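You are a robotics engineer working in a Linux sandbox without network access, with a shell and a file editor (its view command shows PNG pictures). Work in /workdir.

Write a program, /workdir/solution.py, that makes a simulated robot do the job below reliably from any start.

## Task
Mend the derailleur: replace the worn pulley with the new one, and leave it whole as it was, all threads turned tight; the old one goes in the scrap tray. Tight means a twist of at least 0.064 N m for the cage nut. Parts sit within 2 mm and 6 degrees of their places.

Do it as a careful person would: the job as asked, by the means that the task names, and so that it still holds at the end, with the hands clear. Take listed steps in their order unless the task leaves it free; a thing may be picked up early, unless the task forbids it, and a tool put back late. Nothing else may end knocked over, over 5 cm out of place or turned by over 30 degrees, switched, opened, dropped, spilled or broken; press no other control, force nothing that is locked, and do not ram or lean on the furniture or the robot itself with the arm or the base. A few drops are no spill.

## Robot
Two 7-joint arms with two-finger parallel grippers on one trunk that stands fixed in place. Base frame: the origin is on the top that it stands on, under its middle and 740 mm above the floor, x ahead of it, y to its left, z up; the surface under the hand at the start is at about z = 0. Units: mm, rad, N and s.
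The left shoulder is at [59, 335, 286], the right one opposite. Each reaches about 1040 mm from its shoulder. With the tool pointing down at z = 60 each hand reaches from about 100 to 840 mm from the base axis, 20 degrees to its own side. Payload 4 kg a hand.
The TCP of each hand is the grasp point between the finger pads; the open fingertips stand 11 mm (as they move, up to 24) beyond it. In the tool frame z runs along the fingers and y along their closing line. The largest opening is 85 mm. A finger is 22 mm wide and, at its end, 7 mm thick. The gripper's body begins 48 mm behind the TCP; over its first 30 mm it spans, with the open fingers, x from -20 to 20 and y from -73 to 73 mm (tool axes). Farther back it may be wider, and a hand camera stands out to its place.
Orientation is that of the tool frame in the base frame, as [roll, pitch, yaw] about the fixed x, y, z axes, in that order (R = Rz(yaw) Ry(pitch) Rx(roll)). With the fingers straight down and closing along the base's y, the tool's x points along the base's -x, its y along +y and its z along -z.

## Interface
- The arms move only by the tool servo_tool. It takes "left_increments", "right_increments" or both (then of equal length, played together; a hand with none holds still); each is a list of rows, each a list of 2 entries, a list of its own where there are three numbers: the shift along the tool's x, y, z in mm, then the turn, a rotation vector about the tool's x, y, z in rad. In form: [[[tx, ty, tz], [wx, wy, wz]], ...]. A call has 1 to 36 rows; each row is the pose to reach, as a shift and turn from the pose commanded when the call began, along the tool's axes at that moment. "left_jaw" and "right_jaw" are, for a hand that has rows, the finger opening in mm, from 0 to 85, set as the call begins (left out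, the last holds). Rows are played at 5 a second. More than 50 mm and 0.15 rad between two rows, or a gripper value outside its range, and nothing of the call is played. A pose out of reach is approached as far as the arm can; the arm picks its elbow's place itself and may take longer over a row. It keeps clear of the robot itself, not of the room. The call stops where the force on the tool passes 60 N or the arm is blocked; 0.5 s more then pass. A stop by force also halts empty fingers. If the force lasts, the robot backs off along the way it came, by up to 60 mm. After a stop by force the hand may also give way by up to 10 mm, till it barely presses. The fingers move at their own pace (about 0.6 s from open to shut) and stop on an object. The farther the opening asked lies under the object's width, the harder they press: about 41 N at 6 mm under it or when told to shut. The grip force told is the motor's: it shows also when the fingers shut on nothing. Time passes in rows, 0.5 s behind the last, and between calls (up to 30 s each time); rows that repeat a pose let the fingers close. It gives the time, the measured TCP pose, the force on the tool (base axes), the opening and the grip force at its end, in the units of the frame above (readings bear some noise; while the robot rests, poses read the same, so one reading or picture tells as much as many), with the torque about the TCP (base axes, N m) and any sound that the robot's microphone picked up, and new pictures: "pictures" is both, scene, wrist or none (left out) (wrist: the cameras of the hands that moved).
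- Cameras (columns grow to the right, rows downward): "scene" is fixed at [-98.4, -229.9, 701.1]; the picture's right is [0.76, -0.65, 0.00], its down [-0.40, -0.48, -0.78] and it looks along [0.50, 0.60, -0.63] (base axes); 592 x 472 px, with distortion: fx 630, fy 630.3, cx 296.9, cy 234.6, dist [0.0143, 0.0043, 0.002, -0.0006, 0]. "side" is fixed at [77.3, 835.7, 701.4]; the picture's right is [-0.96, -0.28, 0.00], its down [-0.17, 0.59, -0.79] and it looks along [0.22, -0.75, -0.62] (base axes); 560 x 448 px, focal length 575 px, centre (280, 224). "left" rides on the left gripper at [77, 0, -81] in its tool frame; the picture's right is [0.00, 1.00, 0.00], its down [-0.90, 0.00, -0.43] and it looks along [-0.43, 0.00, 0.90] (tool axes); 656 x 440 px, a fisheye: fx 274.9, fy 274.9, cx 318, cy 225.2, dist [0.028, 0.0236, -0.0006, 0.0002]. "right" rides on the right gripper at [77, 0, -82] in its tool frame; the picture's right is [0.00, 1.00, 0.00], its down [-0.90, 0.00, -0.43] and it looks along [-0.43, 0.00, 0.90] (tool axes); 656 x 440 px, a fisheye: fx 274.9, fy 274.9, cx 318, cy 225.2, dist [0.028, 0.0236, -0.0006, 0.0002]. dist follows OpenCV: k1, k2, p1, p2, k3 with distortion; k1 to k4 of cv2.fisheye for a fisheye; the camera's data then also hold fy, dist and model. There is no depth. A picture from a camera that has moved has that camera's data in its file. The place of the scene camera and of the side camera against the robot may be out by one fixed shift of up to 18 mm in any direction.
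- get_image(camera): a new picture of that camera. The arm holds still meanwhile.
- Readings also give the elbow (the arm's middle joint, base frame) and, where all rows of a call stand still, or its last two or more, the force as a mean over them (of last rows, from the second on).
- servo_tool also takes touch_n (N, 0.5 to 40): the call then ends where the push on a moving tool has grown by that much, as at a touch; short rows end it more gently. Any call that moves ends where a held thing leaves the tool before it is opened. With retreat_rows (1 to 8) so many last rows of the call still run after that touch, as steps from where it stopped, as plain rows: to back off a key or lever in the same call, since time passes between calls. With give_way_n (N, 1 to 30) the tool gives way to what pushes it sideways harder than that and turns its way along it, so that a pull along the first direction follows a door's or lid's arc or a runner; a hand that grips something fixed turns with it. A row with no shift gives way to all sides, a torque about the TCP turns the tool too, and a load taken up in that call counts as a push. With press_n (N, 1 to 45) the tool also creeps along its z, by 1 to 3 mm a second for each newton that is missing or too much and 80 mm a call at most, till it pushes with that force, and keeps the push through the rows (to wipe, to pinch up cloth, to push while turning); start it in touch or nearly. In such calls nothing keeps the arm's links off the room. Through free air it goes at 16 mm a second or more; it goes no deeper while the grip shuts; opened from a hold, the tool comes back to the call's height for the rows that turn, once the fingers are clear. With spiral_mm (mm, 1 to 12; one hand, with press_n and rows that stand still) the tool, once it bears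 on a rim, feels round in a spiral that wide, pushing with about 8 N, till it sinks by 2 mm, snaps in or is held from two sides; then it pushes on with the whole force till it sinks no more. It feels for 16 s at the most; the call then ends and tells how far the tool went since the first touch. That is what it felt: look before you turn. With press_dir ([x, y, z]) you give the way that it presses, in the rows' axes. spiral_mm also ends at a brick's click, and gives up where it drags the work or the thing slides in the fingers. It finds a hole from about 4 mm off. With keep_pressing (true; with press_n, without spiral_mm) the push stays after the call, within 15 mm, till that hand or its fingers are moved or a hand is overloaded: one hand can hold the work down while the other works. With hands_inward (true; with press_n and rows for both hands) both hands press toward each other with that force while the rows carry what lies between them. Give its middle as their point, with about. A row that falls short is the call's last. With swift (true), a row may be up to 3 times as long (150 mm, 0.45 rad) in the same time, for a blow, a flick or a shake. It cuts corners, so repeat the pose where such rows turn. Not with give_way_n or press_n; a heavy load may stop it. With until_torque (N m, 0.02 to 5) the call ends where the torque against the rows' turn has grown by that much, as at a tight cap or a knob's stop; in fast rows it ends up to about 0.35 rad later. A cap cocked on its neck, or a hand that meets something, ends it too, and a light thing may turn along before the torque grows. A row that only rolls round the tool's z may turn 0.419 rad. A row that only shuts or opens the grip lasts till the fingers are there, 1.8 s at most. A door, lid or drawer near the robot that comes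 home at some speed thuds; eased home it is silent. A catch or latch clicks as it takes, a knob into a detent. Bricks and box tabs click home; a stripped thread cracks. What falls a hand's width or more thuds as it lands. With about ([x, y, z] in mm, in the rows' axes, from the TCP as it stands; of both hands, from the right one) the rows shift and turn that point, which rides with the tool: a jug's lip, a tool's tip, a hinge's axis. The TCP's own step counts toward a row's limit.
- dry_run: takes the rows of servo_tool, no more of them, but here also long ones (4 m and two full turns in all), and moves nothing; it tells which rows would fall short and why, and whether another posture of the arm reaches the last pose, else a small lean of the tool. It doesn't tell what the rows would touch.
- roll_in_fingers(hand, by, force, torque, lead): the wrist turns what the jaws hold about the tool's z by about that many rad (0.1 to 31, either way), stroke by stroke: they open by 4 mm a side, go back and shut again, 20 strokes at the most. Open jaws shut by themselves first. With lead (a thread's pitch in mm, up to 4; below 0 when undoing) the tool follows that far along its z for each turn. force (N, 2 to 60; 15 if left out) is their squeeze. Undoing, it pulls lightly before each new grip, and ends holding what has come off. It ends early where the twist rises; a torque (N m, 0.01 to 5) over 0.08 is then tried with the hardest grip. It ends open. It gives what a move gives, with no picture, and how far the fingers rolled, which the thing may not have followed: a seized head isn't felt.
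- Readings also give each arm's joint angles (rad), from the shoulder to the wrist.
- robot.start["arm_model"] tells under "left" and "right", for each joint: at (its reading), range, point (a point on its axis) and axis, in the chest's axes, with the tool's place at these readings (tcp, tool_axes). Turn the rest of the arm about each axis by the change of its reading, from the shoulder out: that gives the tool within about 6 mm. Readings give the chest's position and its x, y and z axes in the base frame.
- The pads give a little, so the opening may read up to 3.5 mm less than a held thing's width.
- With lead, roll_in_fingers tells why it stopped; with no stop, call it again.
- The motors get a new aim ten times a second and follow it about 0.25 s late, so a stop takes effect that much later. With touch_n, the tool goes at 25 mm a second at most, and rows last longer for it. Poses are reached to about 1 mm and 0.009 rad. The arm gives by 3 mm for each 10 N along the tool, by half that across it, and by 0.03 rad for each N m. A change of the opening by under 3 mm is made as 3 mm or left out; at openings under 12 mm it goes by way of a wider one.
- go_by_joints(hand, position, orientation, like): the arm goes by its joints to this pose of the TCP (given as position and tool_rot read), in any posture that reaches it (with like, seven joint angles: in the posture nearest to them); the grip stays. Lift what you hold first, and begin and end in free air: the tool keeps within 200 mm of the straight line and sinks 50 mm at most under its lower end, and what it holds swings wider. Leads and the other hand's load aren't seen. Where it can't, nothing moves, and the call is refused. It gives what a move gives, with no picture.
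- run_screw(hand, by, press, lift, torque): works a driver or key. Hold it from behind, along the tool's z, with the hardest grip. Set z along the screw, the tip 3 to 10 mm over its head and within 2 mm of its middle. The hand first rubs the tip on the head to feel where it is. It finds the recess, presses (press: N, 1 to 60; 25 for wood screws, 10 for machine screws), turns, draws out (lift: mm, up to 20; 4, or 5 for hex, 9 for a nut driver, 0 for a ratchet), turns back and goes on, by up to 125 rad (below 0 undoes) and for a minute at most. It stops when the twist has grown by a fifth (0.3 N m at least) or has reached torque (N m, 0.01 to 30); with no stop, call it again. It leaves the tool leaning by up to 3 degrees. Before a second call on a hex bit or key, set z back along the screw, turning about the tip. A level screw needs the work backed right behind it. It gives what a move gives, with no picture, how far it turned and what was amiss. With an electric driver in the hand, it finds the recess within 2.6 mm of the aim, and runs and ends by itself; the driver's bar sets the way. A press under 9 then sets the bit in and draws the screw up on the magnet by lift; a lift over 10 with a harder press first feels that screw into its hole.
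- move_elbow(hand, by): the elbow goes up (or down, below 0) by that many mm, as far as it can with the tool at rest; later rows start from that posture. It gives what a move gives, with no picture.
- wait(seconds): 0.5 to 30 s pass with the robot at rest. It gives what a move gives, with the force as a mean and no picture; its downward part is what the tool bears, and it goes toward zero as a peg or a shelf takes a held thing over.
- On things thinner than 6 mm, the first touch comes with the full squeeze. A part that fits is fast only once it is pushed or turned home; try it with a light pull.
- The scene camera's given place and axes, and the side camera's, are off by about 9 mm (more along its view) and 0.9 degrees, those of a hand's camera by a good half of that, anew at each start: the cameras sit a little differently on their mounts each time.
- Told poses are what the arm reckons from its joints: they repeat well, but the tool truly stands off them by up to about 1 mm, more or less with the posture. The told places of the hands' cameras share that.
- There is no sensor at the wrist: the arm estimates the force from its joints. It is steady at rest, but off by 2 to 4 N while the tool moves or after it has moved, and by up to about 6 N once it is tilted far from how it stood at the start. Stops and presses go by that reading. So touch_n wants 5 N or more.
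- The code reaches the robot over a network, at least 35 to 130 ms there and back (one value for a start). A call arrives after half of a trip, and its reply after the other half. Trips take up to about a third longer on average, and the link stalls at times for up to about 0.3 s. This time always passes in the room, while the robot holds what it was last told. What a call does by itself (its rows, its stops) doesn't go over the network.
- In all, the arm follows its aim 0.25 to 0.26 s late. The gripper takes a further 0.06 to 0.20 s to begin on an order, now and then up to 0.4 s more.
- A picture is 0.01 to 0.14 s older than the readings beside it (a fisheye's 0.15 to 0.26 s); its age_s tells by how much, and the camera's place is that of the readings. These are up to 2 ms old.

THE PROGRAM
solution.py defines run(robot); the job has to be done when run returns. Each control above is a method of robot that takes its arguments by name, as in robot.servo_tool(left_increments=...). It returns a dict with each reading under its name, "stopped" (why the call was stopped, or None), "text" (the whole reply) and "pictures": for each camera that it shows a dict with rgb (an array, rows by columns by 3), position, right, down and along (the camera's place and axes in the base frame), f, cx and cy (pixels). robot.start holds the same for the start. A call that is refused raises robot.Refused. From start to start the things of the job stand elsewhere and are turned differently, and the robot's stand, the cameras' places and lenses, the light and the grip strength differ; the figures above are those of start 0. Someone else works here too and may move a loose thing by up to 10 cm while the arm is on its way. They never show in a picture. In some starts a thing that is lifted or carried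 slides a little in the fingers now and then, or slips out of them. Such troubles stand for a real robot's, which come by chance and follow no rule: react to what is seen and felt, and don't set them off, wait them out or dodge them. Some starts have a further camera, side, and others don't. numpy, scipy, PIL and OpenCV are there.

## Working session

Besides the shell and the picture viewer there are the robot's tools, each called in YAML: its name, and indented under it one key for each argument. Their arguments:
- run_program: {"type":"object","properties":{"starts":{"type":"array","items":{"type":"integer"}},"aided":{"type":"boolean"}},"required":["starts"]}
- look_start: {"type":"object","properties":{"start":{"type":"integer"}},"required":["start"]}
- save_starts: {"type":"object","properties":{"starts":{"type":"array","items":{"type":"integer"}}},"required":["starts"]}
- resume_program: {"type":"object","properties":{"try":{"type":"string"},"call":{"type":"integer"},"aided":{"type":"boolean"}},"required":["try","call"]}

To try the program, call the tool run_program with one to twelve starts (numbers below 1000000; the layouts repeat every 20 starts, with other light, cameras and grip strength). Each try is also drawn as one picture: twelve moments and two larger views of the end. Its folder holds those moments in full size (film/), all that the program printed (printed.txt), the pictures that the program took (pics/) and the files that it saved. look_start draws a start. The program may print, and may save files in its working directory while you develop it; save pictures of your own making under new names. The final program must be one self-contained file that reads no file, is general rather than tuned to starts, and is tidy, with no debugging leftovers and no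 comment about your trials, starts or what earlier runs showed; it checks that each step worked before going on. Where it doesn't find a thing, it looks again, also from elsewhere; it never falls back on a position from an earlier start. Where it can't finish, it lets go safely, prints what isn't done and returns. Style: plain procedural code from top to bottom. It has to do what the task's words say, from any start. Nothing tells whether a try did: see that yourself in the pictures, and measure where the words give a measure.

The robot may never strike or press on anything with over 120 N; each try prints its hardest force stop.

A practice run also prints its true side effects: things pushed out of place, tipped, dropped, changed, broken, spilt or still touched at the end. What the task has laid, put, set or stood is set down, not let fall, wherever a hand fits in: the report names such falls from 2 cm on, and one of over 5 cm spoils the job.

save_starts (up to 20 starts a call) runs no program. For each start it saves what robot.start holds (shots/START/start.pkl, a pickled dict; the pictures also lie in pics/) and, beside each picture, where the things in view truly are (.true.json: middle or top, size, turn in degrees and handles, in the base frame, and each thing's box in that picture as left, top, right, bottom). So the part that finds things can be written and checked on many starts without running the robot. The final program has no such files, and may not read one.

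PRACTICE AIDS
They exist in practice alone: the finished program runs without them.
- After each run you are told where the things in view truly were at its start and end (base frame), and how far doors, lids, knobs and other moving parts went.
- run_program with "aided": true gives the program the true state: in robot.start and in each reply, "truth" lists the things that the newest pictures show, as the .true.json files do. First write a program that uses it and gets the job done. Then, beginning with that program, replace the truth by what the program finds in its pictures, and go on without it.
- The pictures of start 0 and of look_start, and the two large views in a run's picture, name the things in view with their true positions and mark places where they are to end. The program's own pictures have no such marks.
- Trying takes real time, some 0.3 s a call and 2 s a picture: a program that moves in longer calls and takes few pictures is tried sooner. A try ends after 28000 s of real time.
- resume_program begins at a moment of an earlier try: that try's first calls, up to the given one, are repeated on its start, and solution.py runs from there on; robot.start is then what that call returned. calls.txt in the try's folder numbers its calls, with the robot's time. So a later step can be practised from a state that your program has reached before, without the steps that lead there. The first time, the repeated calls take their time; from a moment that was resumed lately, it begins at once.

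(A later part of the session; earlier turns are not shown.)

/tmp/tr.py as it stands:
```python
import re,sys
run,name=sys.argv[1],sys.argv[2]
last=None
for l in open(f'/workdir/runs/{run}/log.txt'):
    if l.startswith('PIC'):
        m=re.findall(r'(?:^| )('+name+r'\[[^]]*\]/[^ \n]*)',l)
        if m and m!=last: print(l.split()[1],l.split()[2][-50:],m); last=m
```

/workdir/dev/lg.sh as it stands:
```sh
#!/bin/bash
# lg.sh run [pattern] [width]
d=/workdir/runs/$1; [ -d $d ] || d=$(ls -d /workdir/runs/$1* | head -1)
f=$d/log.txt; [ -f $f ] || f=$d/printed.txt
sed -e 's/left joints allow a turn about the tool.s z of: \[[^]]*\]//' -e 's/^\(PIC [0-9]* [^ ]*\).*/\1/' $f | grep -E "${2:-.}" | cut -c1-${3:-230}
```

run_program:
  starts: [100,101,102,103,106,109,110,111,113,114,117,128]
  aided: true

```text
start 100: the program ran to its end; ended at 1180 s after 728 calls; force stops 0; side effects: none; picture: runs/021_start100/film.png
truly, at the start (base frame, mm): dust shield middle [315.0, 332.0, 88.0], turned -90.0 degrees; pulley middle [205.0, 180.0, 21.0], turned -90.0 degrees; dust shield middle [315.0, 268.0, 77.0], turned -90.0 degrees; dust shield middle [315.0, 268.0, 88.0], turned -90.0 degrees; pulley middle [315.0, 268.0, 82.0], turned -90.0 degrees; outer cage plate middle [315.0, 300.0, 92.0], turned -90.0 degrees; cage nut middle [315.0, 332.0, 98.0], turned -90.0 degrees; cage nut middle [315.0, 268.0, 98.0], turned -90.0 degrees; worn pulley middle [315.0, 332.0, 82.0], turned -90.0 degrees; scrap tray top [325.0, 142.0, 13.0], turned -90.0 degrees; pedal cage frame middle [385.0, -5.0, 65.0], turned -90.0 degrees; tread block middle [390.0, -102.0, 53.0], turned -90.0 degrees; outer end plate middle [315.0, -5.0, 20.0], turned -90.0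 degrees; tread block middle [310.0, -102.0, 53.0], turned -90.0 degrees; scrap tray middle [325.0, 142.0, 22.0], turned -90.0 degrees; black dust cap middle [248.0, -5.0, 22.0], turned -90.0 degrees
truly, at the end (base frame, mm): dust shield middle [315.0, 335.0, 77.0], turned -90.0 degrees; dust shield middle [315.0, 335.0, 88.0], turned -99.0 degrees; pulley middle [316.0, 335.0, 82.0], turned 0.0 degrees; dust shield middle [315.0, 271.0, 88.0], turned -90.0 degrees; pulley middle [315.0, 270.0, 82.0], turned -90.0 degrees; outer cage plate middle [315.0, 303.0, 92.0], turned -90.0 degrees; cage nut middle [315.0, 335.0, 98.0], turned -2.0 degrees; cage nut middle [315.0, 271.0, 98.0], turned 59.0 degrees; worn pulley middle [324.0, 140.0, 17.0], turned -90.0 degrees; scrap tray top [325.0, 143.0, 13.0], turned -90.0 degrees; derailleur stand middle [315.0, 298.0, 56.0], turned -90.0 degrees; derailleur board middle [300.0, 301.0, 11.0], turned -90.0 degrees; scrap tray middle [325.0, 143.0, 22.0], turned -90.0 degrees; derailleur leaflet middle [560.0, 312.0, 133.0], turned -90.0 degrees; pedal cage frame middle [385.0, -5.0, 65.0], turned -90.0 degrees; outer end plate middle [315.0, -5.0, 20.0], turned -90.0 degrees
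The derailleur is mended.

start 101: the program ran to its end; ended at 1166 s after 735 calls; force stops 0; side effects: none; picture: runs/021_start101/film.png
truly, at the start (base frame, mm): dust shield middle [365.0, 82.0, 88.0], turned -90.0 degrees; pulley middle [255.0, -70.0, 21.0], turned -90.0 degrees; dust shield middle [365.0, 18.0, 88.0], turned -90.0 degrees; pulley middle [365.0, 18.0, 82.0], turned -90.0 degrees; outer cage plate middle [365.0, 50.0, 92.0], turned -90.0 degrees; cage nut middle [365.0, 82.0, 98.0], turned -90.0 degrees; cage nut middle [365.0, 18.0, 98.0], turned -90.0 degrees; worn pulley middle [365.0, 82.0, 82.0], turned -90.0 degrees; scrap tray top [375.0, -108.0, 13.0], turned -90.0 degrees; pedal cage frame middle [435.0, -255.0, 65.0], turned -90.0 degrees; scrap tray middle [375.0, -108.0, 22.0], turned -90.0 degrees; derailleur leaflet middle [618.0, 85.0, 133.0], turned -90.0 degrees; outer end plate middle [365.0, -255.0, 20.0], turned -90.0 degrees; derailleur stand middle [365.0, 46.0, 56.0], turned -90.0 degrees; tread block middle [440.0, -352.0, 53.0], turned -90.0 degrees; black dust cap middle [298.0, -255.0, 22.0], turned -90.0 degrees
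truly, at the end (base frame, mm): dust shield middle [364.0, 81.0, 88.0], turned 87.0 degrees; pulley middle [365.0, 80.0, 82.0], turned -82.0 degrees; dust shield middle [364.0, 17.0, 88.0], turned -90.0 degrees; pulley middle [364.0, 17.0, 82.0], turned -90.0 degrees; outer cage plate middle [365.0, 49.0, 92.0], turned -90.0 degrees; cage nut middle [364.0, 81.0, 98.0], turned 70.0 degrees; cage nut middle [364.0, 17.0, 98.0], turned 58.0 degrees; worn pulley middle [376.0, -109.0, 17.0], turned -95.0 degrees; scrap tray top [375.0, -109.0, 13.0], turned -90.0 degrees; derailleur stand middle [364.0, 45.0, 56.0], turned -90.0 degrees; derailleur board middle [350.0, 49.0, 11.0], turned -90.0 degrees; scrap tray middle [375.0, -109.0, 22.0], turned -90.0 degrees; derailleur leaflet middle [618.0, 85.0, 133.0], turned -90.0 degrees; pedal cage frame middle [435.0, -255.0, 65.0], turned -90.0 degrees; outer end plate middle [365.0, -255.0, 20.0], turned -90.0 degrees; brass block nut middle [240.0, -225.0, 21.0], turned -90.0 degrees
The derailleur is mended.

start 102: the program ran to its end; ended at 1242 s after 736 calls; force stops 0; side effects: none; picture: runs/021_start102/film.png
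truly, at the start (base frame, mm): dust shield middle [315.0, 332.0, 88.0], turned -90.0 degrees; pulley middle [205.0, 180.0, 21.0], turned -90.0 degrees; dust shield middle [315.0, 268.0, 88.0], turned -90.0 degrees; pulley middle [315.0, 268.0, 82.0], turned -90.0 degrees; outer cage plate middle [315.0, 300.0, 92.0], turned -90.0 degrees; cage nut middle [315.0, 332.0, 98.0], turned -90.0 degrees; cage nut middle [315.0, 268.0, 98.0], turned -90.0 degrees; worn pulley middle [315.0, 332.0, 82.0], turned -90.0 degrees; scrap tray top [325.0, 142.0, 13.0], turned -90.0 degrees; pedal cage frame middle [385.0, -5.0, 65.0], turned -90.0 degrees; tread block middle [390.0, -102.0, 53.0], turned -90.0 degrees; tread block middle [310.0, -102.0, 53.0], turned -90.0 degrees; outer end plate middle [315.0, -5.0, 20.0], turned -90.0 degrees; chrome barrel middle [245.0, -102.0, 52.0], turned -90.0 degrees; black dust cap middle [248.0, -5.0, 22.0], turned -90.0 degrees; block board middle [290.0, -40.0, 14.0], turned -90.0 degrees
truly, at the end (base frame, mm): dust shield middle [314.0, 331.0, 77.0], turned -90.0 degrees; dust shield middle [314.0, 332.0, 88.0], turned -101.0 degrees; pulley middle [315.0, 332.0, 82.0], turned 0.0 degrees; dust shield middle [314.0, 267.0, 88.0], turned -90.0 degrees; pulley middle [314.0, 267.0, 82.0], turned -90.0 degrees; outer cage plate middle [314.0, 299.0, 92.0], turned -90.0 degrees; cage nut middle [314.0, 331.0, 98.0], turned 59.0 degrees; cage nut middle [314.0, 267.0, 98.0], turned 59.0 degrees; worn pulley middle [327.0, 138.0, 17.0], turned -90.0 degrees; scrap tray top [325.0, 142.0, 13.0], turned -90.0 degrees; derailleur stand middle [314.0, 295.0, 56.0], turned -90.0 degrees; derailleur board middle [300.0, 300.0, 11.0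], turned -90.0 degrees; scrap tray middle [325.0, 142.0, 22.0], turned -90.0 degrees; derailleur leaflet middle [560.0, 311.0, 133.0], turned -89.0 degrees; pedal cage frame middle [385.0, -5.0, 65.0], turned -90.0 degrees; outer end plate middle [315.0, -5.0, 20.0], turned -90.0 degrees
The derailleur is mended.

start 103: the program ran to its end; ended at 1240 s after 739 calls; force stops 0; side effects: none; picture: runs/021_start103/film.png
truly, at the start (base frame, mm): dust shield middle [315.0, 382.0, 88.0], turned -90.0 degrees; pulley middle [205.0, 230.0, 21.0], turned -90.0 degrees; dust shield middle [315.0, 318.0, 88.0], turned -90.0 degrees; pulley middle [315.0, 318.0, 82.0], turned -90.0 degrees; outer cage plate middle [315.0, 350.0, 92.0], turned -90.0 degrees; cage nut middle [315.0, 382.0, 98.0], turned -90.0 degrees; cage nut middle [315.0, 318.0, 98.0], turned -90.0 degrees; worn pulley middle [315.0, 382.0, 82.0], turned -90.0 degrees; scrap tray top [325.0, 192.0, 13.0], turned -90.0 degrees; tread block middle [390.0, -52.0, 53.0], turned -90.0 degrees; pedal cage frame middle [385.0, 45.0, 65.0], turned -90.0 degrees; tread block middle [310.0, -52.0, 53.0], turned -90.0 degrees; chrome barrel middle [245.0, -52.0, 52.0], turned -90.0 degrees; outer end plate middle [315.0, 45.0, 20.0], turned -90.0 degrees; derailleur leaflet middle [566.0, 344.0, 133.0], turned -92.0 degrees; black dust cap middle [248.0, 45.0, 22.0], turned -90.0 degrees
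truly, at the end (base frame, mm): dust shield middle [316.0, 383.0, 88.0], turned -104.0 degrees; pulley middle [316.0, 383.0, 82.0], turned 0.0 degrees; dust shield middle [316.0, 319.0, 88.0], turned -90.0 degrees; pulley middle [316.0, 318.0, 82.0], turned -90.0 degrees; outer cage plate middle [316.0, 351.0, 92.0], turned -90.0 degrees; cage nut middle [316.0, 383.0, 98.0], turned -1.0 degrees; cage nut middle [316.0, 319.0, 98.0], turned 135.0 degrees; worn pulley middle [329.0, 188.0, 17.0], turned -90.0 degrees; scrap tray top [326.0, 192.0, 13.0], turned -90.0 degrees; derailleur stand middle [316.0, 346.0, 56.0], turned -90.0 degrees; derailleur board middle [301.0, 350.0, 11.0], turned -90.0 degrees; scrap tray middle [326.0, 192.0, 22.0], turned -90.0 degrees; derailleur leaflet middle [566.0, 344.0, 133.0], turned -92.0 degrees; pedal cage frame middle [385.0, 45.0, 65.0], turned -90.0 degrees; outer end plate middle [315.0, 45.0, 20.0], turned -90.0 degrees; brass block nut middle [190.0, 75.0, 21.0], turned -90.0 degrees
The derailleur is mended.

start 106: the program ran to its end; ended at 1266 s after 718 calls; force stops 0; side effects: none; picture: runs/021_start106/film.png
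truly, at the start (base frame, mm): dust shield middle [365.0, 332.0, 77.0], turned -90.0 degrees; dust shield middle [365.0, 332.0, 88.0], turned -90.0 degrees; pulley middle [255.0, 180.0, 21.0], turned -90.0 degrees; dust shield middle [365.0, 268.0, 77.0], turned -90.0 degrees; dust shield middle [365.0, 268.0, 88.0], turned -90.0 degrees; pulley middle [365.0, 268.0, 82.0], turned -90.0 degrees; outer cage plate middle [365.0, 300.0, 92.0], turned -90.0 degrees; cage nut middle [365.0, 332.0, 98.0], turned -90.0 degrees; cage nut middle [365.0, 268.0, 98.0], turned -90.0 degrees; worn pulley middle [365.0, 332.0, 82.0], turned -90.0 degrees; scrap tray top [359.0, 150.0, 13.0], turned -80.0 degrees; pedal cage frame middle [435.0, -5.0, 65.0], turned -90.0 degrees; tread block middle [360.0, -102.0, 53.0], turned -90.0 degrees; outer end plate middle [365.0, -5.0, 20.0], turned -90.0 degrees; tread block middle [440.0, -102.0, 53.0], turned -90.0 degrees; chrome barrel middle [295.0, -102.0, 52.0], turned -90.0 degrees
truly, at the end (base frame, mm): dust shield middle [366.0, 332.0, 77.0], turned -90.0 degrees; dust shield middle [366.0, 331.0, 88.0], turned -103.0 degrees; pulley middle [366.0, 331.0, 82.0], turned -33.0 degrees; dust shield middle [365.0, 268.0, 77.0], turned -90.0 degrees; dust shield middle [365.0, 268.0, 88.0], turned -90.0 degrees; pulley middle [365.0, 267.0, 82.0], turned -90.0 degrees; outer cage plate middle [366.0, 299.0, 92.0], turned -90.0 degrees; cage nut middle [366.0, 332.0, 98.0], turned -2.0 degrees; cage nut middle [365.0, 268.0, 98.0], turned 59.0 degrees; worn pulley middle [362.0, 155.0, 17.0], turned 99.0 degrees; scrap tray top [360.0, 150.0, 13.0], turned -81.0 degrees; derailleur stand middle [365.0, 295.0, 56.0], turned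 -90.0 degrees; derailleur board middle [351.0, 300.0, 11.0], turned -90.0 degrees; scrap tray middle [360.0, 150.0, 22.0], turned -81.0 degrees; derailleur leaflet middle [614.0, 300.0, 133.0], turned -91.0 degrees; pedal cage frame middle [435.0, -5.0, 65.0], turned -90.0 degrees
The derailleur is mended.

start 109: the program ran to its end; ended at 1290 s after 736 calls; force stops 0; side effects: none; picture: runs/021_start109/film.png
truly, at the start (base frame, mm): dust shield middle [365.0, 332.0, 77.0], turned -90.0 degrees; dust shield middle [365.0, 332.0, 88.0], turned -90.0 degrees; pulley middle [255.0, 180.0, 21.0], turned -90.0 degrees; dust shield middle [365.0, 268.0, 88.0], turned -90.0 degrees; pulley middle [365.0, 268.0, 82.0], turned -90.0 degrees; outer cage plate middle [365.0, 300.0, 92.0], turned -90.0 degrees; cage nut middle [365.0, 332.0, 98.0], turned -90.0 degrees; cage nut middle [365.0, 268.0, 98.0], turned -90.0 degrees; worn pulley middle [365.0, 332.0, 82.0], turned -90.0 degrees; scrap tray top [375.0, 142.0, 13.0], turned -90.0 degrees; pedal cage frame middle [435.0, -5.0, 65.0], turned -90.0 degrees; scrap tray middle [375.0, 142.0, 22.0], turned -90.0 degrees; outer end plate middle [365.0, -5.0, 20.0], turned -90.0 degrees; tread block middle [440.0, -102.0, 53.0], turned -90.0 degrees; tread block middle [360.0, -102.0, 53.0], turned -90.0 degrees; black dust cap middle [298.0, -5.0, 22.0], turned -90.0 degrees
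truly, at the end (base frame, mm): dust shield middle [364.0, 331.0, 88.0], turned -88.0 degrees; pulley middle [364.0, 331.0, 82.0], turned -82.0 degrees; dust shield middle [363.0, 268.0, 88.0], turned -91.0 degrees; pulley middle [363.0, 267.0, 82.0], turned -91.0 degrees; outer cage plate middle [364.0, 300.0, 92.0], turned -91.0 degrees; cage nut middle [364.0, 332.0, 98.0], turned -3.0 degrees; cage nut middle [363.0, 268.0, 98.0], turned 21.0 degrees; worn pulley middle [375.0, 139.0, 17.0], turned -90.0 degrees; scrap tray top [375.0, 142.0, 13.0], turned -90.0 degrees; derailleur stand middle [364.0, 295.0, 56.0], turned -91.0 degrees; derailleur board middle [350.0, 300.0, 11.0], turned -90.0 degrees; scrap tray middle [375.0, 142.0, 22.0], turned -90.0 degrees; derailleur leaflet middle [612.0, 334.0, 133.0], turned -89.0 degrees; pedal cage frame middle [435.0, -5.0, 65.0], turned -90.0 degrees; outer end plate middle [365.0, -5.0, 20.0], turned -90.0 degrees; brass block nut middle [240.0, 25.0, 21.0], turned -90.0 degrees
The derailleur is mended.

start 110: the program ran to its end; ended at 1248 s after 743 calls; force stops 0; side effects: none; picture: runs/021_start110/film.png
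truly, at the start (base frame, mm): dust shield middle [365.0, 432.0, 77.0], turned -90.0 degrees; dust shield middle [365.0, 432.0, 88.0], turned -90.0 degrees; pulley middle [255.0, 280.0, 21.0], turned -90.0 degrees; dust shield middle [365.0, 368.0, 77.0], turned -90.0 degrees; dust shield middle [365.0, 368.0, 88.0], turned -90.0 degrees; pulley middle [365.0, 368.0, 82.0], turned -90.0 degrees; outer cage plate middle [365.0, 400.0, 92.0], turned -90.0 degrees; cage nut middle [365.0, 432.0, 98.0], turned -90.0 degrees; cage nut middle [365.0, 368.0, 98.0], turned -90.0 degrees; worn pulley middle [365.0, 432.0, 82.0], turned -90.0 degrees; scrap tray top [375.0, 242.0, 13.0], turned -90.0 degrees; tread block middle [360.0, -2.0, 53.0], turned -90.0 degrees; tread block middle [440.0, -2.0, 53.0], turned -90.0 degrees; pedal cage frame middle [435.0, 95.0, 65.0], turned -90.0 degrees; chrome barrel middle [295.0, -2.0, 52.0], turned -90.0 degrees; outer end plate middle [365.0, 95.0, 20.0], turned -90.0 degrees
truly, at the end (base frame, mm): dust shield middle [365.0, 432.0, 77.0], turned -89.0 degrees; dust shield middle [365.0, 432.0, 88.0], turned -107.0 degrees; pulley middle [365.0, 431.0, 82.0], turned 0.0 degrees; dust shield middle [365.0, 368.0, 77.0], turned -90.0 degrees; dust shield middle [365.0, 368.0, 88.0], turned -90.0 degrees; pulley middle [365.0, 367.0, 82.0], turned -90.0 degrees; outer cage plate middle [365.0, 400.0, 92.0], turned -89.0 degrees; cage nut middle [365.0, 432.0, 98.0], turned -1.0 degrees; cage nut middle [365.0, 368.0, 98.0], turned -1.0 degrees; worn pulley middle [379.0, 239.0, 17.0], turned -89.0 degrees; scrap tray top [375.0, 242.0, 13.0], turned -90.0 degrees; derailleur stand middle [365.0, 395.0, 56.0], turned -90.0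 degrees; derailleur board middle [351.0, 400.0, 11.0], turned -90.0 degrees; scrap tray middle [375.0, 242.0, 22.0], turned -90.0 degrees; derailleur leaflet middle [615.0, 388.0, 133.0], turned -88.0 degrees; pedal cage frame middle [435.0, 95.0, 65.0], turned -90.0 degrees
The derailleur is mended.

start 111: the program ran to its end; ended at 1326 s after 848 calls; force stops 0; side effects: none; picture: runs/021_start111/film.png
truly, at the start (base frame, mm): dust shield middle [315.0, 432.0, 88.0], turned -90.0 degrees; pulley middle [205.0, 280.0, 21.0], turned -90.0 degrees; dust shield middle [315.0, 368.0, 88.0], turned -90.0 degrees; pulley middle [315.0, 368.0, 82.0], turned -90.0 degrees; outer cage plate middle [315.0, 400.0, 92.0], turned -90.0 degrees; cage nut middle [315.0, 432.0, 98.0], turned -90.0 degrees; cage nut middle [315.0, 368.0, 98.0], turned -90.0 degrees; worn pulley middle [315.0, 432.0, 82.0], turned -90.0 degrees; scrap tray top [325.0, 242.0, 13.0], turned -90.0 degrees; tread block middle [390.0, -2.0, 53.0], turned -90.0 degrees; tread block middle [310.0, -2.0, 53.0], turned -90.0 degrees; pedal cage frame middle [385.0, 95.0, 65.0], turned -90.0 degrees; chrome barrel middle [245.0, -2.0, 52.0], turned -90.0 degrees; derailleur leaflet middle [563.0, 399.0, 133.0], turned -90.0 degrees; pedal leaflet middle [569.0, -115.0, 133.0], turned -90.0 degrees; outer end plate middle [315.0, 95.0, 20.0], turned -90.0 degrees
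truly, at the end (base frame, mm): dust shield middle [315.0, 433.0, 88.0], turned -119.0 degrees; pulley middle [314.0, 433.0, 82.0], turned -163.0 degrees; dust shield middle [315.0, 369.0, 88.0], turned -90.0 degrees; pulley middle [315.0, 368.0, 82.0], turned -90.0 degrees; outer cage plate middle [315.0, 401.0, 92.0], turned -90.0 degrees; cage nut middle [314.0, 433.0, 98.0], turned 0.0 degrees; cage nut middle [315.0, 369.0, 98.0], turned -4.0 degrees; worn pulley middle [325.0, 238.0, 17.0], turned -79.0 degrees; scrap tray top [325.0, 242.0, 13.0], turned -90.0 degrees; derailleur stand middle [315.0, 396.0, 56.0], turned -90.0 degrees; derailleur board middle [300.0, 400.0, 11.0], turned -90.0 degrees; scrap tray middle [325.0, 242.0, 22.0], turned -90.0 degrees; derailleur leaflet middle [563.0, 399.0, 133.0], turned -90.0 degrees; pedal cage frame middle [385.0, 95.0, 65.0], turned -90.0 degrees; outer end plate middle [315.0, 95.0, 20.0], turned -90.0 degrees; brass block nut middle [190.0, 125.0, 21.0], turned -90.0 degrees
new pu put_ t+
dust s put_ L t- (138,-116,6 t154 e1) f+
The derailleur is mended.

start 113: the program ran to its end; ended at 1502 s after 682 calls; force stops 0; side effects: none; picture: runs/021_start113/film.png
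truly, at the start (base frame, mm): dust shield middle [365.0, 282.0, 88.0], turned -90.0 degrees; pulley middle [255.0, 130.0, 21.0], turned -90.0 degrees; dust shield middle [365.0, 218.0, 88.0], turned -90.0 degrees; pulley middle [365.0, 218.0, 82.0], turned -90.0 degrees; outer cage plate middle [365.0, 250.0, 92.0], turned -90.0 degrees; cage nut middle [365.0, 282.0, 98.0], turned -90.0 degrees; cage nut middle [365.0, 218.0, 98.0], turned -90.0 degrees; worn pulley middle [365.0, 282.0, 82.0], turned -90.0 degrees; scrap tray top [375.0, 92.0, 13.0], turned -90.0 degrees; scrap tray middle [375.0, 92.0, 22.0], turned -90.0 degrees; pedal cage frame middle [435.0, -55.0, 65.0], turned -90.0 degrees; outer end plate middle [365.0, -55.0, 20.0], turned -90.0 degrees; black dust cap middle [298.0, -55.0, 22.0], turned -90.0 degrees; brass block nut middle [240.0, -25.0, 21.0], turned -90.0 degrees; derailleur stand middle [365.0, 246.0, 56.0], turned -90.0 degrees; tread block middle [360.0, -152.0, 53.0], turned -90.0 degrees
truly, at the end (base frame, mm): dust shield middle [364.0, 282.0, 88.0], turned -104.0 degrees; pulley middle [364.0, 282.0, 82.0], turned -82.0 degrees; dust shield middle [364.0, 218.0, 88.0], turned -90.0 degrees; pulley middle [364.0, 217.0, 82.0], turned -90.0 degrees; outer cage plate middle [364.0, 250.0, 92.0], turned -91.0 degrees; cage nut middle [364.0, 282.0, 98.0], turned 104.0 degrees; cage nut middle [364.0, 218.0, 98.0], turned 58.0 degrees; worn pulley middle [377.0, 89.0, 17.0], turned -90.0 degrees; scrap tray top [375.0, 92.0, 13.0], turned -90.0 degrees; derailleur stand middle [364.0, 245.0, 56.0], turned -90.0 degrees; derailleur board middle [350.0, 250.0, 11.0], turned -90.0 degrees; scrap tray middle [375.0, 92.0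, 22.0], turned -90.0 degrees; derailleur leaflet middle [612.0, 273.0, 133.0], turned -90.0 degrees; pedal cage frame middle [435.0, -55.0, 65.0], turned -90.0 degrees; outer end plate middle [365.0, -55.0, 20.0], turned -90.0 degrees; brass block nut middle [240.0, -25.0, 21.0], turned -90.0 degrees
The derailleur is mended.

start 114: the program ran to its end; ended at 1196 s after 736 calls; force stops 0; side effects: none; picture: runs/021_start114/film.png
truly, at the start (base frame, mm): dust shield middle [365.0, 82.0, 88.0], turned -90.0 degrees; pulley middle [255.0, -70.0, 21.0], turned -90.0 degrees; dust shield middle [365.0, 18.0, 88.0], turned -90.0 degrees; pulley middle [365.0, 18.0, 82.0], turned -90.0 degrees; outer cage plate middle [365.0, 50.0, 92.0], turned -90.0 degrees; cage nut middle [365.0, 82.0, 98.0], turned -90.0 degrees; cage nut middle [365.0, 18.0, 98.0], turned -90.0 degrees; worn pulley middle [365.0, 82.0, 82.0], turned -90.0 degrees; scrap tray top [375.0, -108.0, 13.0], turned -90.0 degrees; pedal cage frame middle [435.0, -255.0, 65.0], turned -90.0 degrees; tread block middle [440.0, -352.0, 53.0], turned -90.0 degrees; derailleur leaflet middle [613.0, 86.0, 133.0], turned -90.0 degrees; derailleur stand middle [365.0, 46.0, 56.0], turned -90.0 degrees; tread block middle [360.0, -352.0, 53.0], turned -90.0 degrees; outer end plate middle [365.0, -255.0, 20.0], turned -90.0 degrees; derailleur board middle [350.0, 50.0, 11.0], turned -90.0 degrees
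truly, at the end (base frame, mm): dust shield middle [363.0, 82.0, 88.0], turned -86.0 degrees; pulley middle [364.0, 82.0, 82.0], turned -82.0 degrees; pulley middle [364.0, 18.0, 82.0], turned -90.0 degrees; outer cage plate middle [363.0, 50.0, 92.0], turned -89.0 degrees; cage nut middle [363.0, 82.0, 98.0], turned 71.0 degrees; cage nut middle [364.0, 18.0, 98.0], turned 60.0 degrees; worn pulley middle [375.0, -111.0, 17.0], turned -90.0 degrees; scrap tray top [375.0, -108.0, 13.0], turned -90.0 degrees; derailleur stand middle [363.0, 46.0, 56.0], turned -90.0 degrees; derailleur board middle [350.0, 50.0, 11.0], turned -90.0 degrees; scrap tray middle [375.0, -108.0, 22.0], turned -90.0 degrees; derailleur leaflet middle [613.0, 86.0, 133.0], turned -90.0 degrees; pedal cage frame middle [435.0, -255.0, 65.0], turned -90.0 degrees; outer end plate middle [365.0, -255.0, 20.0], turned -90.0 degrees; brass block nut middle [240.0, -225.0, 21.0], turned -90.0 degrees; tread block middle [360.0, -352.0, 53.0], turned -90.0 degrees
The derailleur is mended.

start 117: the program ran to its end; ended at 1276 s after 750 calls; force stops 0; side effects: none; picture: runs/021_start117/film.png
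truly, at the start (base frame, mm): dust shield middle [365.0, 82.0, 88.0], turned -90.0 degrees; pulley middle [255.0, -70.0, 21.0], turned -90.0 degrees; dust shield middle [365.0, 18.0, 88.0], turned -90.0 degrees; pulley middle [365.0, 18.0, 82.0], turned -90.0 degrees; outer cage plate middle [365.0, 50.0, 92.0], turned -90.0 degrees; cage nut middle [365.0, 82.0, 98.0], turned -90.0 degrees; cage nut middle [365.0, 18.0, 98.0], turned -90.0 degrees; worn pulley middle [365.0, 82.0, 82.0], turned -90.0 degrees; scrap tray top [375.0, -108.0, 13.0], turned -90.0 degrees; pedal cage frame middle [435.0, -255.0, 65.0], turned -90.0 degrees; derailleur stand middle [365.0, 46.0, 56.0], turned -90.0 degrees; derailleur leaflet middle [619.0, 50.0, 133.0], turned -90.0 degrees; scrap tray middle [375.0, -108.0, 22.0], turned -90.0 degrees; derailleur board middle [350.0, 50.0, 11.0], turned -90.0 degrees; outer end plate middle [365.0, -255.0, 20.0], turned -90.0 degrees; tread block middle [440.0, -352.0, 53.0], turned -90.0 degrees
truly, at the end (base frame, mm): dust shield middle [366.0, 81.0, 88.0], turned -91.0 degrees; pulley middle [367.0, 81.0, 82.0], turned -81.0 degrees; dust shield middle [366.0, 17.0, 88.0], turned -90.0 degrees; pulley middle [366.0, 17.0, 82.0], turned -90.0 degrees; outer cage plate middle [366.0, 50.0, 92.0], turned -90.0 degrees; cage nut middle [366.0, 81.0, 98.0], turned 70.0 degrees; cage nut middle [366.0, 17.0, 98.0], turned 63.0 degrees; worn pulley middle [380.0, -110.0, 17.0], turned -90.0 degrees; scrap tray top [376.0, -109.0, 13.0], turned -90.0 degrees; derailleur stand middle [366.0, 45.0, 56.0], turned -90.0 degrees; derailleur board middle [351.0, 50.0, 11.0], turned -90.0 degrees; scrap tray middle [376.0, -109.0, 22.0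], turned -90.0 degrees; derailleur leaflet middle [619.0, 50.0, 133.0], turned -90.0 degrees; pedal cage frame middle [435.0, -255.0, 65.0], turned -90.0 degrees; outer end plate middle [365.0, -255.0, 20.0], turned -90.0 degrees; brass block nut middle [240.0, -225.0, 21.0], turned -90.0 degrees
The derailleur is mended.

start 128: the program ran to its end; ended at 1269 s after 788 calls; force stops 0; side effects: none; picture: runs/021_start128/film.png
truly, at the start (base frame, mm): dust shield middle [315.0, 332.0, 88.0], turned -90.0 degrees; pulley middle [205.0, 180.0, 21.0], turned -90.0 degrees; dust shield middle [315.0, 268.0, 88.0], turned -90.0 degrees; pulley middle [315.0, 268.0, 82.0], turned -90.0 degrees; outer cage plate middle [315.0, 300.0, 92.0], turned -90.0 degrees; cage nut middle [315.0, 332.0, 98.0], turned -90.0 degrees; cage nut middle [315.0, 268.0, 98.0], turned -90.0 degrees; worn pulley middle [315.0, 332.0, 82.0], turned -90.0 degrees; scrap tray top [325.0, 142.0, 13.0], turned -90.0 degrees; pedal cage frame middle [385.0, -5.0, 65.0], turned -90.0 degrees; tread block middle [390.0, -102.0, 53.0], turned -90.0 degrees; tread block middle [310.0, -102.0, 53.0], turned -90.0 degrees; outer end plate middle [315.0, -5.0, 20.0], turned -90.0 degrees; chrome barrel middle [245.0, -102.0, 52.0], turned -90.0 degrees; black dust cap middle [248.0, -5.0, 22.0], turned -90.0 degrees; block board middle [290.0, -40.0, 14.0], turned -90.0 degrees
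truly, at the end (base frame, mm): dust shield middle [315.0, 333.0, 88.0], turned -94.0 degrees; pulley middle [315.0, 333.0, 82.0], turned -1.0 degrees; dust shield middle [315.0, 269.0, 88.0], turned -90.0 degrees; pulley middle [315.0, 268.0, 82.0], turned -90.0 degrees; outer cage plate middle [315.0, 301.0, 92.0], turned -90.0 degrees; cage nut middle [315.0, 333.0, 98.0], turned 49.0 degrees; cage nut middle [315.0, 269.0, 98.0], turned -122.0 degrees; worn pulley middle [322.0, 139.0, 17.0], turned -91.0 degrees; scrap tray top [325.0, 142.0, 13.0], turned -90.0 degrees; derailleur stand middle [315.0, 296.0, 56.0], turned -90.0 degrees; derailleur board middle [300.0, 300.0, 11.0], turned -90.0 degrees; scrap tray middle [325.0, 142.0, 22.0], turned -90.0 degrees; derailleur leaflet middle [565.0, 299.0, 133.0], turned -88.0 degrees; pedal cage frame middle [385.0, -5.0, 65.0], turned -90.0 degrees; outer end plate middle [315.0, -5.0, 20.0], turned -90.0 degrees; brass block nut middle [190.0, 25.0, 21.0], turned -90.0 degrees
second put_ t- (-48,85,15 t0 e1) f+
The derailleur is mended.
```

```bash
cd /workdir; ls runs | tail -12; ls /tmp/*.py | head -30; grep -h "## on stud" runs/021_*/log.txt | awk '{k=$4" "$5; b=$(NF-1); a=$NF; if(!(k in mn)||a-b<mn[k])mn[k]=a-b; if(!(k in ma)||a<ma[k])ma[k]=a; if(b>mb[k])mb[k]=b} END{for(k in mn) print k,"min diff",mn[k],"min after",ma[k],"max before",mb[k]}'; grep -h "is_scrapped/best_fit" runs/021_*/log.txt | awk '{print $NF}' | xargs; grep -h "## in hand" runs/021_*/log.txt | sed 's/## in hand //' | awk '{printf "%s; ", substr($0,1,length($0)-13)}' | fold -w 200; echo; grep -c "out of reach" runs/021_*/log.txt | xargs; grep -h "## spiral" runs/021_*/log.txt
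```

```text
021_start100
021_start101
021_start102
021_start103
021_start106
021_start109
021_start110
021_start111
021_start113
021_start114
021_start117
021_start128
/tmp/c.py
/tmp/e1.py
/tmp/e2.py
/tmp/e3.py
/tmp/ed.py
/tmp/edit1.py
/tmp/edit2.py
/tmp/edit3.py
/tmp/edit4.py
/tmp/edit5.py
/tmp/edit6.py
/tmp/f.py
/tmp/f2.py
/tmp/g.py
/tmp/j.py
/tmp/k.py
/tmp/l.py
/tmp/m.py
/tmp/m2.py
/tmp/m3.py
/tmp/m4.py
/tmp/m5.py
/tmp/p.py
/tmp/tail.py
/tmp/tr.py
/tmp/v.py
first cage min diff 0.370707 min after 0.6655403021182799 max before 0.3225942263877845
dust shield min diff 0.234086 min after 0.4923908877741427 max before 0.26684443309011646
new pulley min diff 0.253877 min after 0.5527282094857763 max before 0.3183395444799777
cage plate min diff 0.239209 min after 0.6994454158755246 max before 0.4779455439403229
second cage min diff 0.119673 min after 0.6269251773559568 max before 0.5499625250391729
0.61 0.57 0.64 0.63 0.63 0.66 0.61 0.60 0.58 0.53 0.64 0.64 0.65 0.61 0.62 0.66 0.64 0.65 0.69 0.65 0.63 0.63 0.59 0.58
new pulley [ 0.55 -0.72] 0.702; dust shield [-0.21  0.06] 0.600; cage plate [ 0.47 -0.98] 0.585; first cage nut [0.03 0.48] 0.484; second cage nut [0.32 0.14] 0.615; new pulley [0.22 0.15] 0.740; dust
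 shield [-0.44 -0.35] 0.742; cage plate [ 0.37 -0.45] 0.686; first cage nut [ 1.37 -0.22] 0.574; second cage nut [ 0.64 -0.35] 0.530; new pulley [-0.12 -0.46] 0.734; dust shield [-1.58  0.06] 0.644; c
age plate [-0.83  0.37] 0.681; first cage nut [-1.11  0.38] 0.570; second cage nut [-0.51  0.55] 0.682; new pulley [ 1.01 -0.81] 0.688; dust shield [-0.93 -0.69] 0.55; cage plate [-0.59 -0.7 ] 0.692; 
first cage nut [-0.13 -0.28] 0.516; second cage nut [ 2.03 -0.39] 0.530; second cage nut [ 1.82 -0.36] 0.487; new pulley [0.71 0.21] 0.715; dust shield [ 0.09 -0.06] 0.619; cage plate [-0.21  0.26] 0.
55; first cage nut [-0.43 -0.37] 0.4613; second cage nut [-0.2 -0.4] 0.524; new pulley [1.16 0.33] 0.756; dust shield [-0.71  0.02] 0.600; cage plate [-0.19  0.03] 0.731; first cage nut [0.16 0.37] 0.
609; second cage nut [-0.36  0.24] 0.641; new pulley [ 0.61 -0.11] 0.707; dust shield [ 0.02 -0.12] 0.738; cage plate [ 0.87 -0.27] 0.65; first cage nut [ 0.72 -0.09] 0.523; second cage nut [0.18 0.22
] 0.579; new pulley [1.27 0.62] 0.613; new pulley [5.75 0.26] 0.509; new pulley [ 0.99 -0.19] 0.72; dust shield [-1.03 -0.18] 0.543; cage plate [-1.49  0.22] 0.700; first cage nut [-0.65  0.22] 0.4606
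; second cage nut [-0.54  0.21] 0.479; new pulley [-0.22 -0.1 ] 0.728; dust shield [-0.54 -0.5 ] 0.728; cage plate [ 0.08 -0.54] 0.695; first cage nut [-0.13 -0.24] 0.60; second cage nut [ 0.01 -0.37]
 0.668; new pulley [-0.11  0.07] 0.730; dust shield [-0.54 -0.08] 0.53; cage plate [-0.71 -0.23] 0.716; first cage nut [0.54 0.37] 0.498; second cage nut [-0.07  0.2 ] 0.562; new pulley [-0.73  0.28] 
0.735; dust shield [-0.11 -0.23] 0.646; cage plate [-1.29  0.03] 0.729; first cage nut [-0.1  -0.18] 0.51; second cage nut [-1.19 -0.09] 0.610; new pulley [ 0.09 -0.58] 0.715; dust shield [-1.2  -0.32
] 0.611; cage plate [-1.32  0.04] 0.665; first cage nut [-0.24 -0.21] 0.457; second cage nut [-0.1   0.35] 0.481; 
runs/021_start100/log.txt:0 runs/021_start101/log.txt:0 runs/021_start102/log.txt:0 runs/021_start103/log.txt:0 runs/021_start106/log.txt:1 runs/021_start109/log.txt:0 runs/021_start110/log.txt:0 runs/021_start111/log.txt:0 runs/021_start113/log.txt:0 runs/021_start114/log.txt:0 runs/021_start117/log.txt:0 runs/021_start128/log.txt:0
## spiral new pulley 0.2872176667903119
## spiral new pulley -1.3701953985437143
## spiral dust shield 0.40567458655527844
## spiral new pulley -5.31277089626245
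## spiral new pulley 0.8843775945524612
## spiral dust shield 0.8062007596943062
```

```bash
cd /workdir; dev/lg.sh 021_start128 '.' 190 | sed 's#handle/handle/##; s#/<genexpr>/match##' | sed -n '/ck_put_on_second/,$p' | grep -v "look_round\|fly" | head -12; python3 /tmp/tr.py 021_start128 cage_nut | cut -c1-170; echo; dev/lg.sh 021_start111 '.' 190 | sed 's#handle/handle/##; s#/<genexpr>/match##' | sed -n '/ck_put_on_new/,$p' | grep -v "look_round\|fly" | head -32; python3 /tmp/tr.py 021_start111 pulley | cut -c1-170 | tail -9
```

```text
## CHECK ck_put_on_second_cage_nut.pkl 974.8
## grip choice (array([285.814, 452.161,  34.861]), np.float64(-1.57), 0.0, 21.0) 0.0030885649908942714
PIC 87 pick_up/look_at/look
   fit 87 1 pick_up/best_fit [286.44 452.99  18.86] 0.534 score 0.69
   fit 87 2 pick_up/nut_on_its_side/match [287.5  452.31  18.86] 3.014 score 0.46
## grip choice (array([286.435, 452.992,  34.861]), np.float64(-1.56), 0.0, 21.0) 0.013459880242706612
  983.1 rt1670 pick_up/move p[286.9 453.1  76.6] e[ 0.5  0.1 -0.3] F[0.3, -0.8, 0.8] Tz0.24 w41.6/0.0 J 
PIC 88 pick_up/look
   fit 88 1 pick_up/match [286.13 449.01  18.86] 0.506 score 0.02
## crossing second cage nut [286.44 452.99  18.86] [286.54 454.73  28.5 ] 0.16393456351286587 0.6889638516498644 0.023018077692244305
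## attempt 0 second cage nut take False
  986.0 rt1673 set_jaw p[287.  453.1  77. ] e[0.6 0.1 0.1] F[0.3, -0.7, 0.8] Tz0.24 w41.6/0.0 J 
1 find_stand/look_at/look ['cage_nut[315, 332, 98]/-90.0/0', 'cage_nut[315, 268, 98]/-90.0/0']
20 survey/look_round/look_at/look ['cage_nut[363, 405, 14]/45.0/0', 'cage_nut[315, 268, 98]/-90.0/0']
26 survey/look_round/look_at/look ['cage_nut[363, 405, 14]/45.0/0', 'cage_nut[286, 453, 14]/150.0/0']
80 handle/handle/put_on/sight_stand/look_at/look ['cage_nut[314, 247, 126]/90.0/0', 'cage_nut[286, 453, 14]/150.0/0']
81 handle/handle/put_on/sight_stand/look_at/look ['cage_nut[315, 333, 98]/49.0/0', 'cage_nut[286, 453, 14]/150.0/0']
88 handle/handle/pick_up/look ['cage_nut[315, 333, 98]/49.0/0', 'cage_nut[265, 387, 14]/157.0/0']
95 handle/handle/pick_up/look_at/look ['cage_nut[315, 333, 98]/49.0/0', 'cage_nut[294, 444, 14]/36.0/0']
97 handle/handle/put_on/sight_stand/look_at/look ['cage_nut[315, 333, 98]/49.0/0', 'cage_nut[315, 248, 125]/-30.0/1']
98 handle/handle/put_on/sight_stand/look_at/look ['cage_nut[315, 333, 98]/49.0/0', 'cage_nut[315, 269, 98]/-122.0/0']

## CHECK ck_put_on_new_pulley.pkl 571.6
## grip choice (array([209.375, 278.077,  31.197]), np.float64(-3.14), np.float64(0.35000000000000003), 52.7) 91.25617652579422
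PIC 50 pick_up/look_at/look
   fit 50 1 pick_up/best_fit [201.76 279.68  17.86] 0.288 score 0.60
   fit 50 2 pick_up/best_fit [205.41 279.77  25.86] 0.285 score 0.65
## grip choice (array([211.458, 277.991,  39.538]), np.float64(-3.43), np.float64(0.30000000000000004), 52.7) 34.50926005731491
  582.6 rt994 pick_up/move p[210.9 277.7  81.6] e[-0.6 -0.3  0.1] F[0.5, -1.4, -0.2] Tz0.05 w73.2/0.0 J 
PIC 51 pick_up/look
   fit 51 1 pick_up/match [205.76 279.39  25.86] 0.287 score 0.69
## crossing new pulley [205.41 279.77  25.86] [204.91 279.71  24.84] 0.14528476011155864 0.6514290339358325 0.6930735805532847
  585.9 rt997 pick_up/move p[211.1 277.7  81.9] e[ 0.1 -0.3  0.4] F[0.4, -1.4, -0.3] Tz0.04 w53.1/0.1 J 
  588.4 rt999 pick_up/land/feel/move p[210.8 278.2  42.9] e[-0.2  0.2 -0.1] F[-0.6, -1.7, 0.0] Tz0.04 w53.1/0.1 J 
  592.1 rt1008 pick_up/land/feel/move p[211.3 278.   31.5] e[0.3 0.  2.5] F[0.2, -1.7, 1.0] Tz0.01 w53.1/0.0 J  | stopped in row 15 (left hand): the force on the tool changed b
## ground -7.4980663316987375
  593.1 rt1012 pick_up/move p[211.1 278.1  38. ] e[-0.2  0.1 -0.5] F[0.4, -1.5, -0.1] Tz-0.12 w53.1/0.0 J 
  594.7 rt1013 pick_up/grip/set_jaw p[211.1 278.   38.9] e[-0.2  0.   0.4] F[0.2, -1.6, -0.2] Tz-0.23 w43.5/36.9 J 
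## gripped new pulley [ 0.39  0.05 22.96] 43.5
  596.3 rt1015 pick_up/feel/move p[211.1 277.8  50.4] e[-0.2 -0.2 -0.1] F[-0.1, -1.2, 0.4] Tz-0.2 w43.5/36.8 J 
PIC 52 put_on/sight_stand/look_at/look
   fit 52 1 put_on/sight_stand/match [314.96 398.48  29.36] -1.569 score 0.82
   fit 52 2 put_on/sight_stand/match [315.05 399.91  29.36] -1.572 score 0.78
   fit 52 3 put_on/sits_well/match [ -7.53   1.59 -14.06] 0.279 score 0.61
## in hand new pulley [1.27 0.62] 0.6138307581259235
   fit 52 4 put_on/score_on_stud/best_fit [317.05 429.47  85.96] 0.385 score 0.33
  607.9 rt1027 put_on/feel/move p[314.7 437.9 127.4] e[-0.2 -0.3 -0.6] F[-0.5, -0.8, 0.9] Tz0.07 w43.2/36.2 J 
  612.3 rt1035 put_on/feel/move p[314.8 438.  109.5] e[-0.1 -0.2 -0. ] F[0.3, 0.0, -0.1] Tz0.04 w43.2/35.6 J 
  614.1 rt1041 put_on/feel/move p[315.1 437.8 106.8] e[ 0.2 -0.4 15.8] F[0.0, 0.1, 0.2] Tz0.0 w43.2/35.4 J  | stopped in row 6 (left hand): the force on the tool changed by as 
## put on new pulley 6.787229103737545
  619.2 rt1062 put_on p[314.5 436.2  94.7] e[ -0.6  -1.6 -12.1] F[1.1, -1.6, 1.8] Tz0.02 w43.2/36.4 J  | the left tool went since the first touch: [-0.6, -1.6, -12.2] | stopped
## spiral new pulley -5.31277089626245
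  623.1 rt1069 put_on/feel/move p[314.1 436.7 127.7] e[-0.4  0.5 -0.3] F[-1.0, -0.8, -0.6] Tz-0.1 w43.2/35.8 J 
PIC 53 put_on/sight_stand/look_at/look
1 find_stand/look_at/look ['pulley[205, 280, 21]/-90.0/0', 'pulley[315, 368, 82]/-90.0/0']
19 survey/look_round/look_at/look ['pulley[205, 279, 21]/-90.0/0', 'pulley[315, 367, 82]/-90.0/0']
52 handle/handle/put_on/sight_stand/look_at/look ['pulley[316, 347, 127]/16.0/17', 'pulley[315, 367, 82]/-90.0/0']
53 handle/handle/put_on/sight_stand/look_at/look ['pulley[315, 348, 132]/15.0/18', 'pulley[315, 367, 82]/-90.0/0']
54 handle/handle/pick_up/look_at/look ['pulley[289, 552, 13]/-74.0/0', 'pulley[315, 367, 82]/-90.0/0']
56 handle/handle/put_on/sight_stand/look_at/look ['pulley[314, 347, 128]/-164.0/1', 'pulley[315, 367, 82]/-90.0/0']
57 handle/handle/put_on/sight_stand/look_at/look ['pulley[315, 431, 82]/-164.0/0', 'pulley[315, 367, 82]/-90.0/0']
92 handle/handle/put_on/sight_stand/look_at/look ['pulley[314, 432, 82]/-163.0/0', 'pulley[315, 368, 82]/-90.0/0']
101 handle/handle/put_on/sight_stand/look_at/look ['pulley[314, 433, 82]/-163.0/0', 'pulley[315, 368, 82]/-90.0/0']
```

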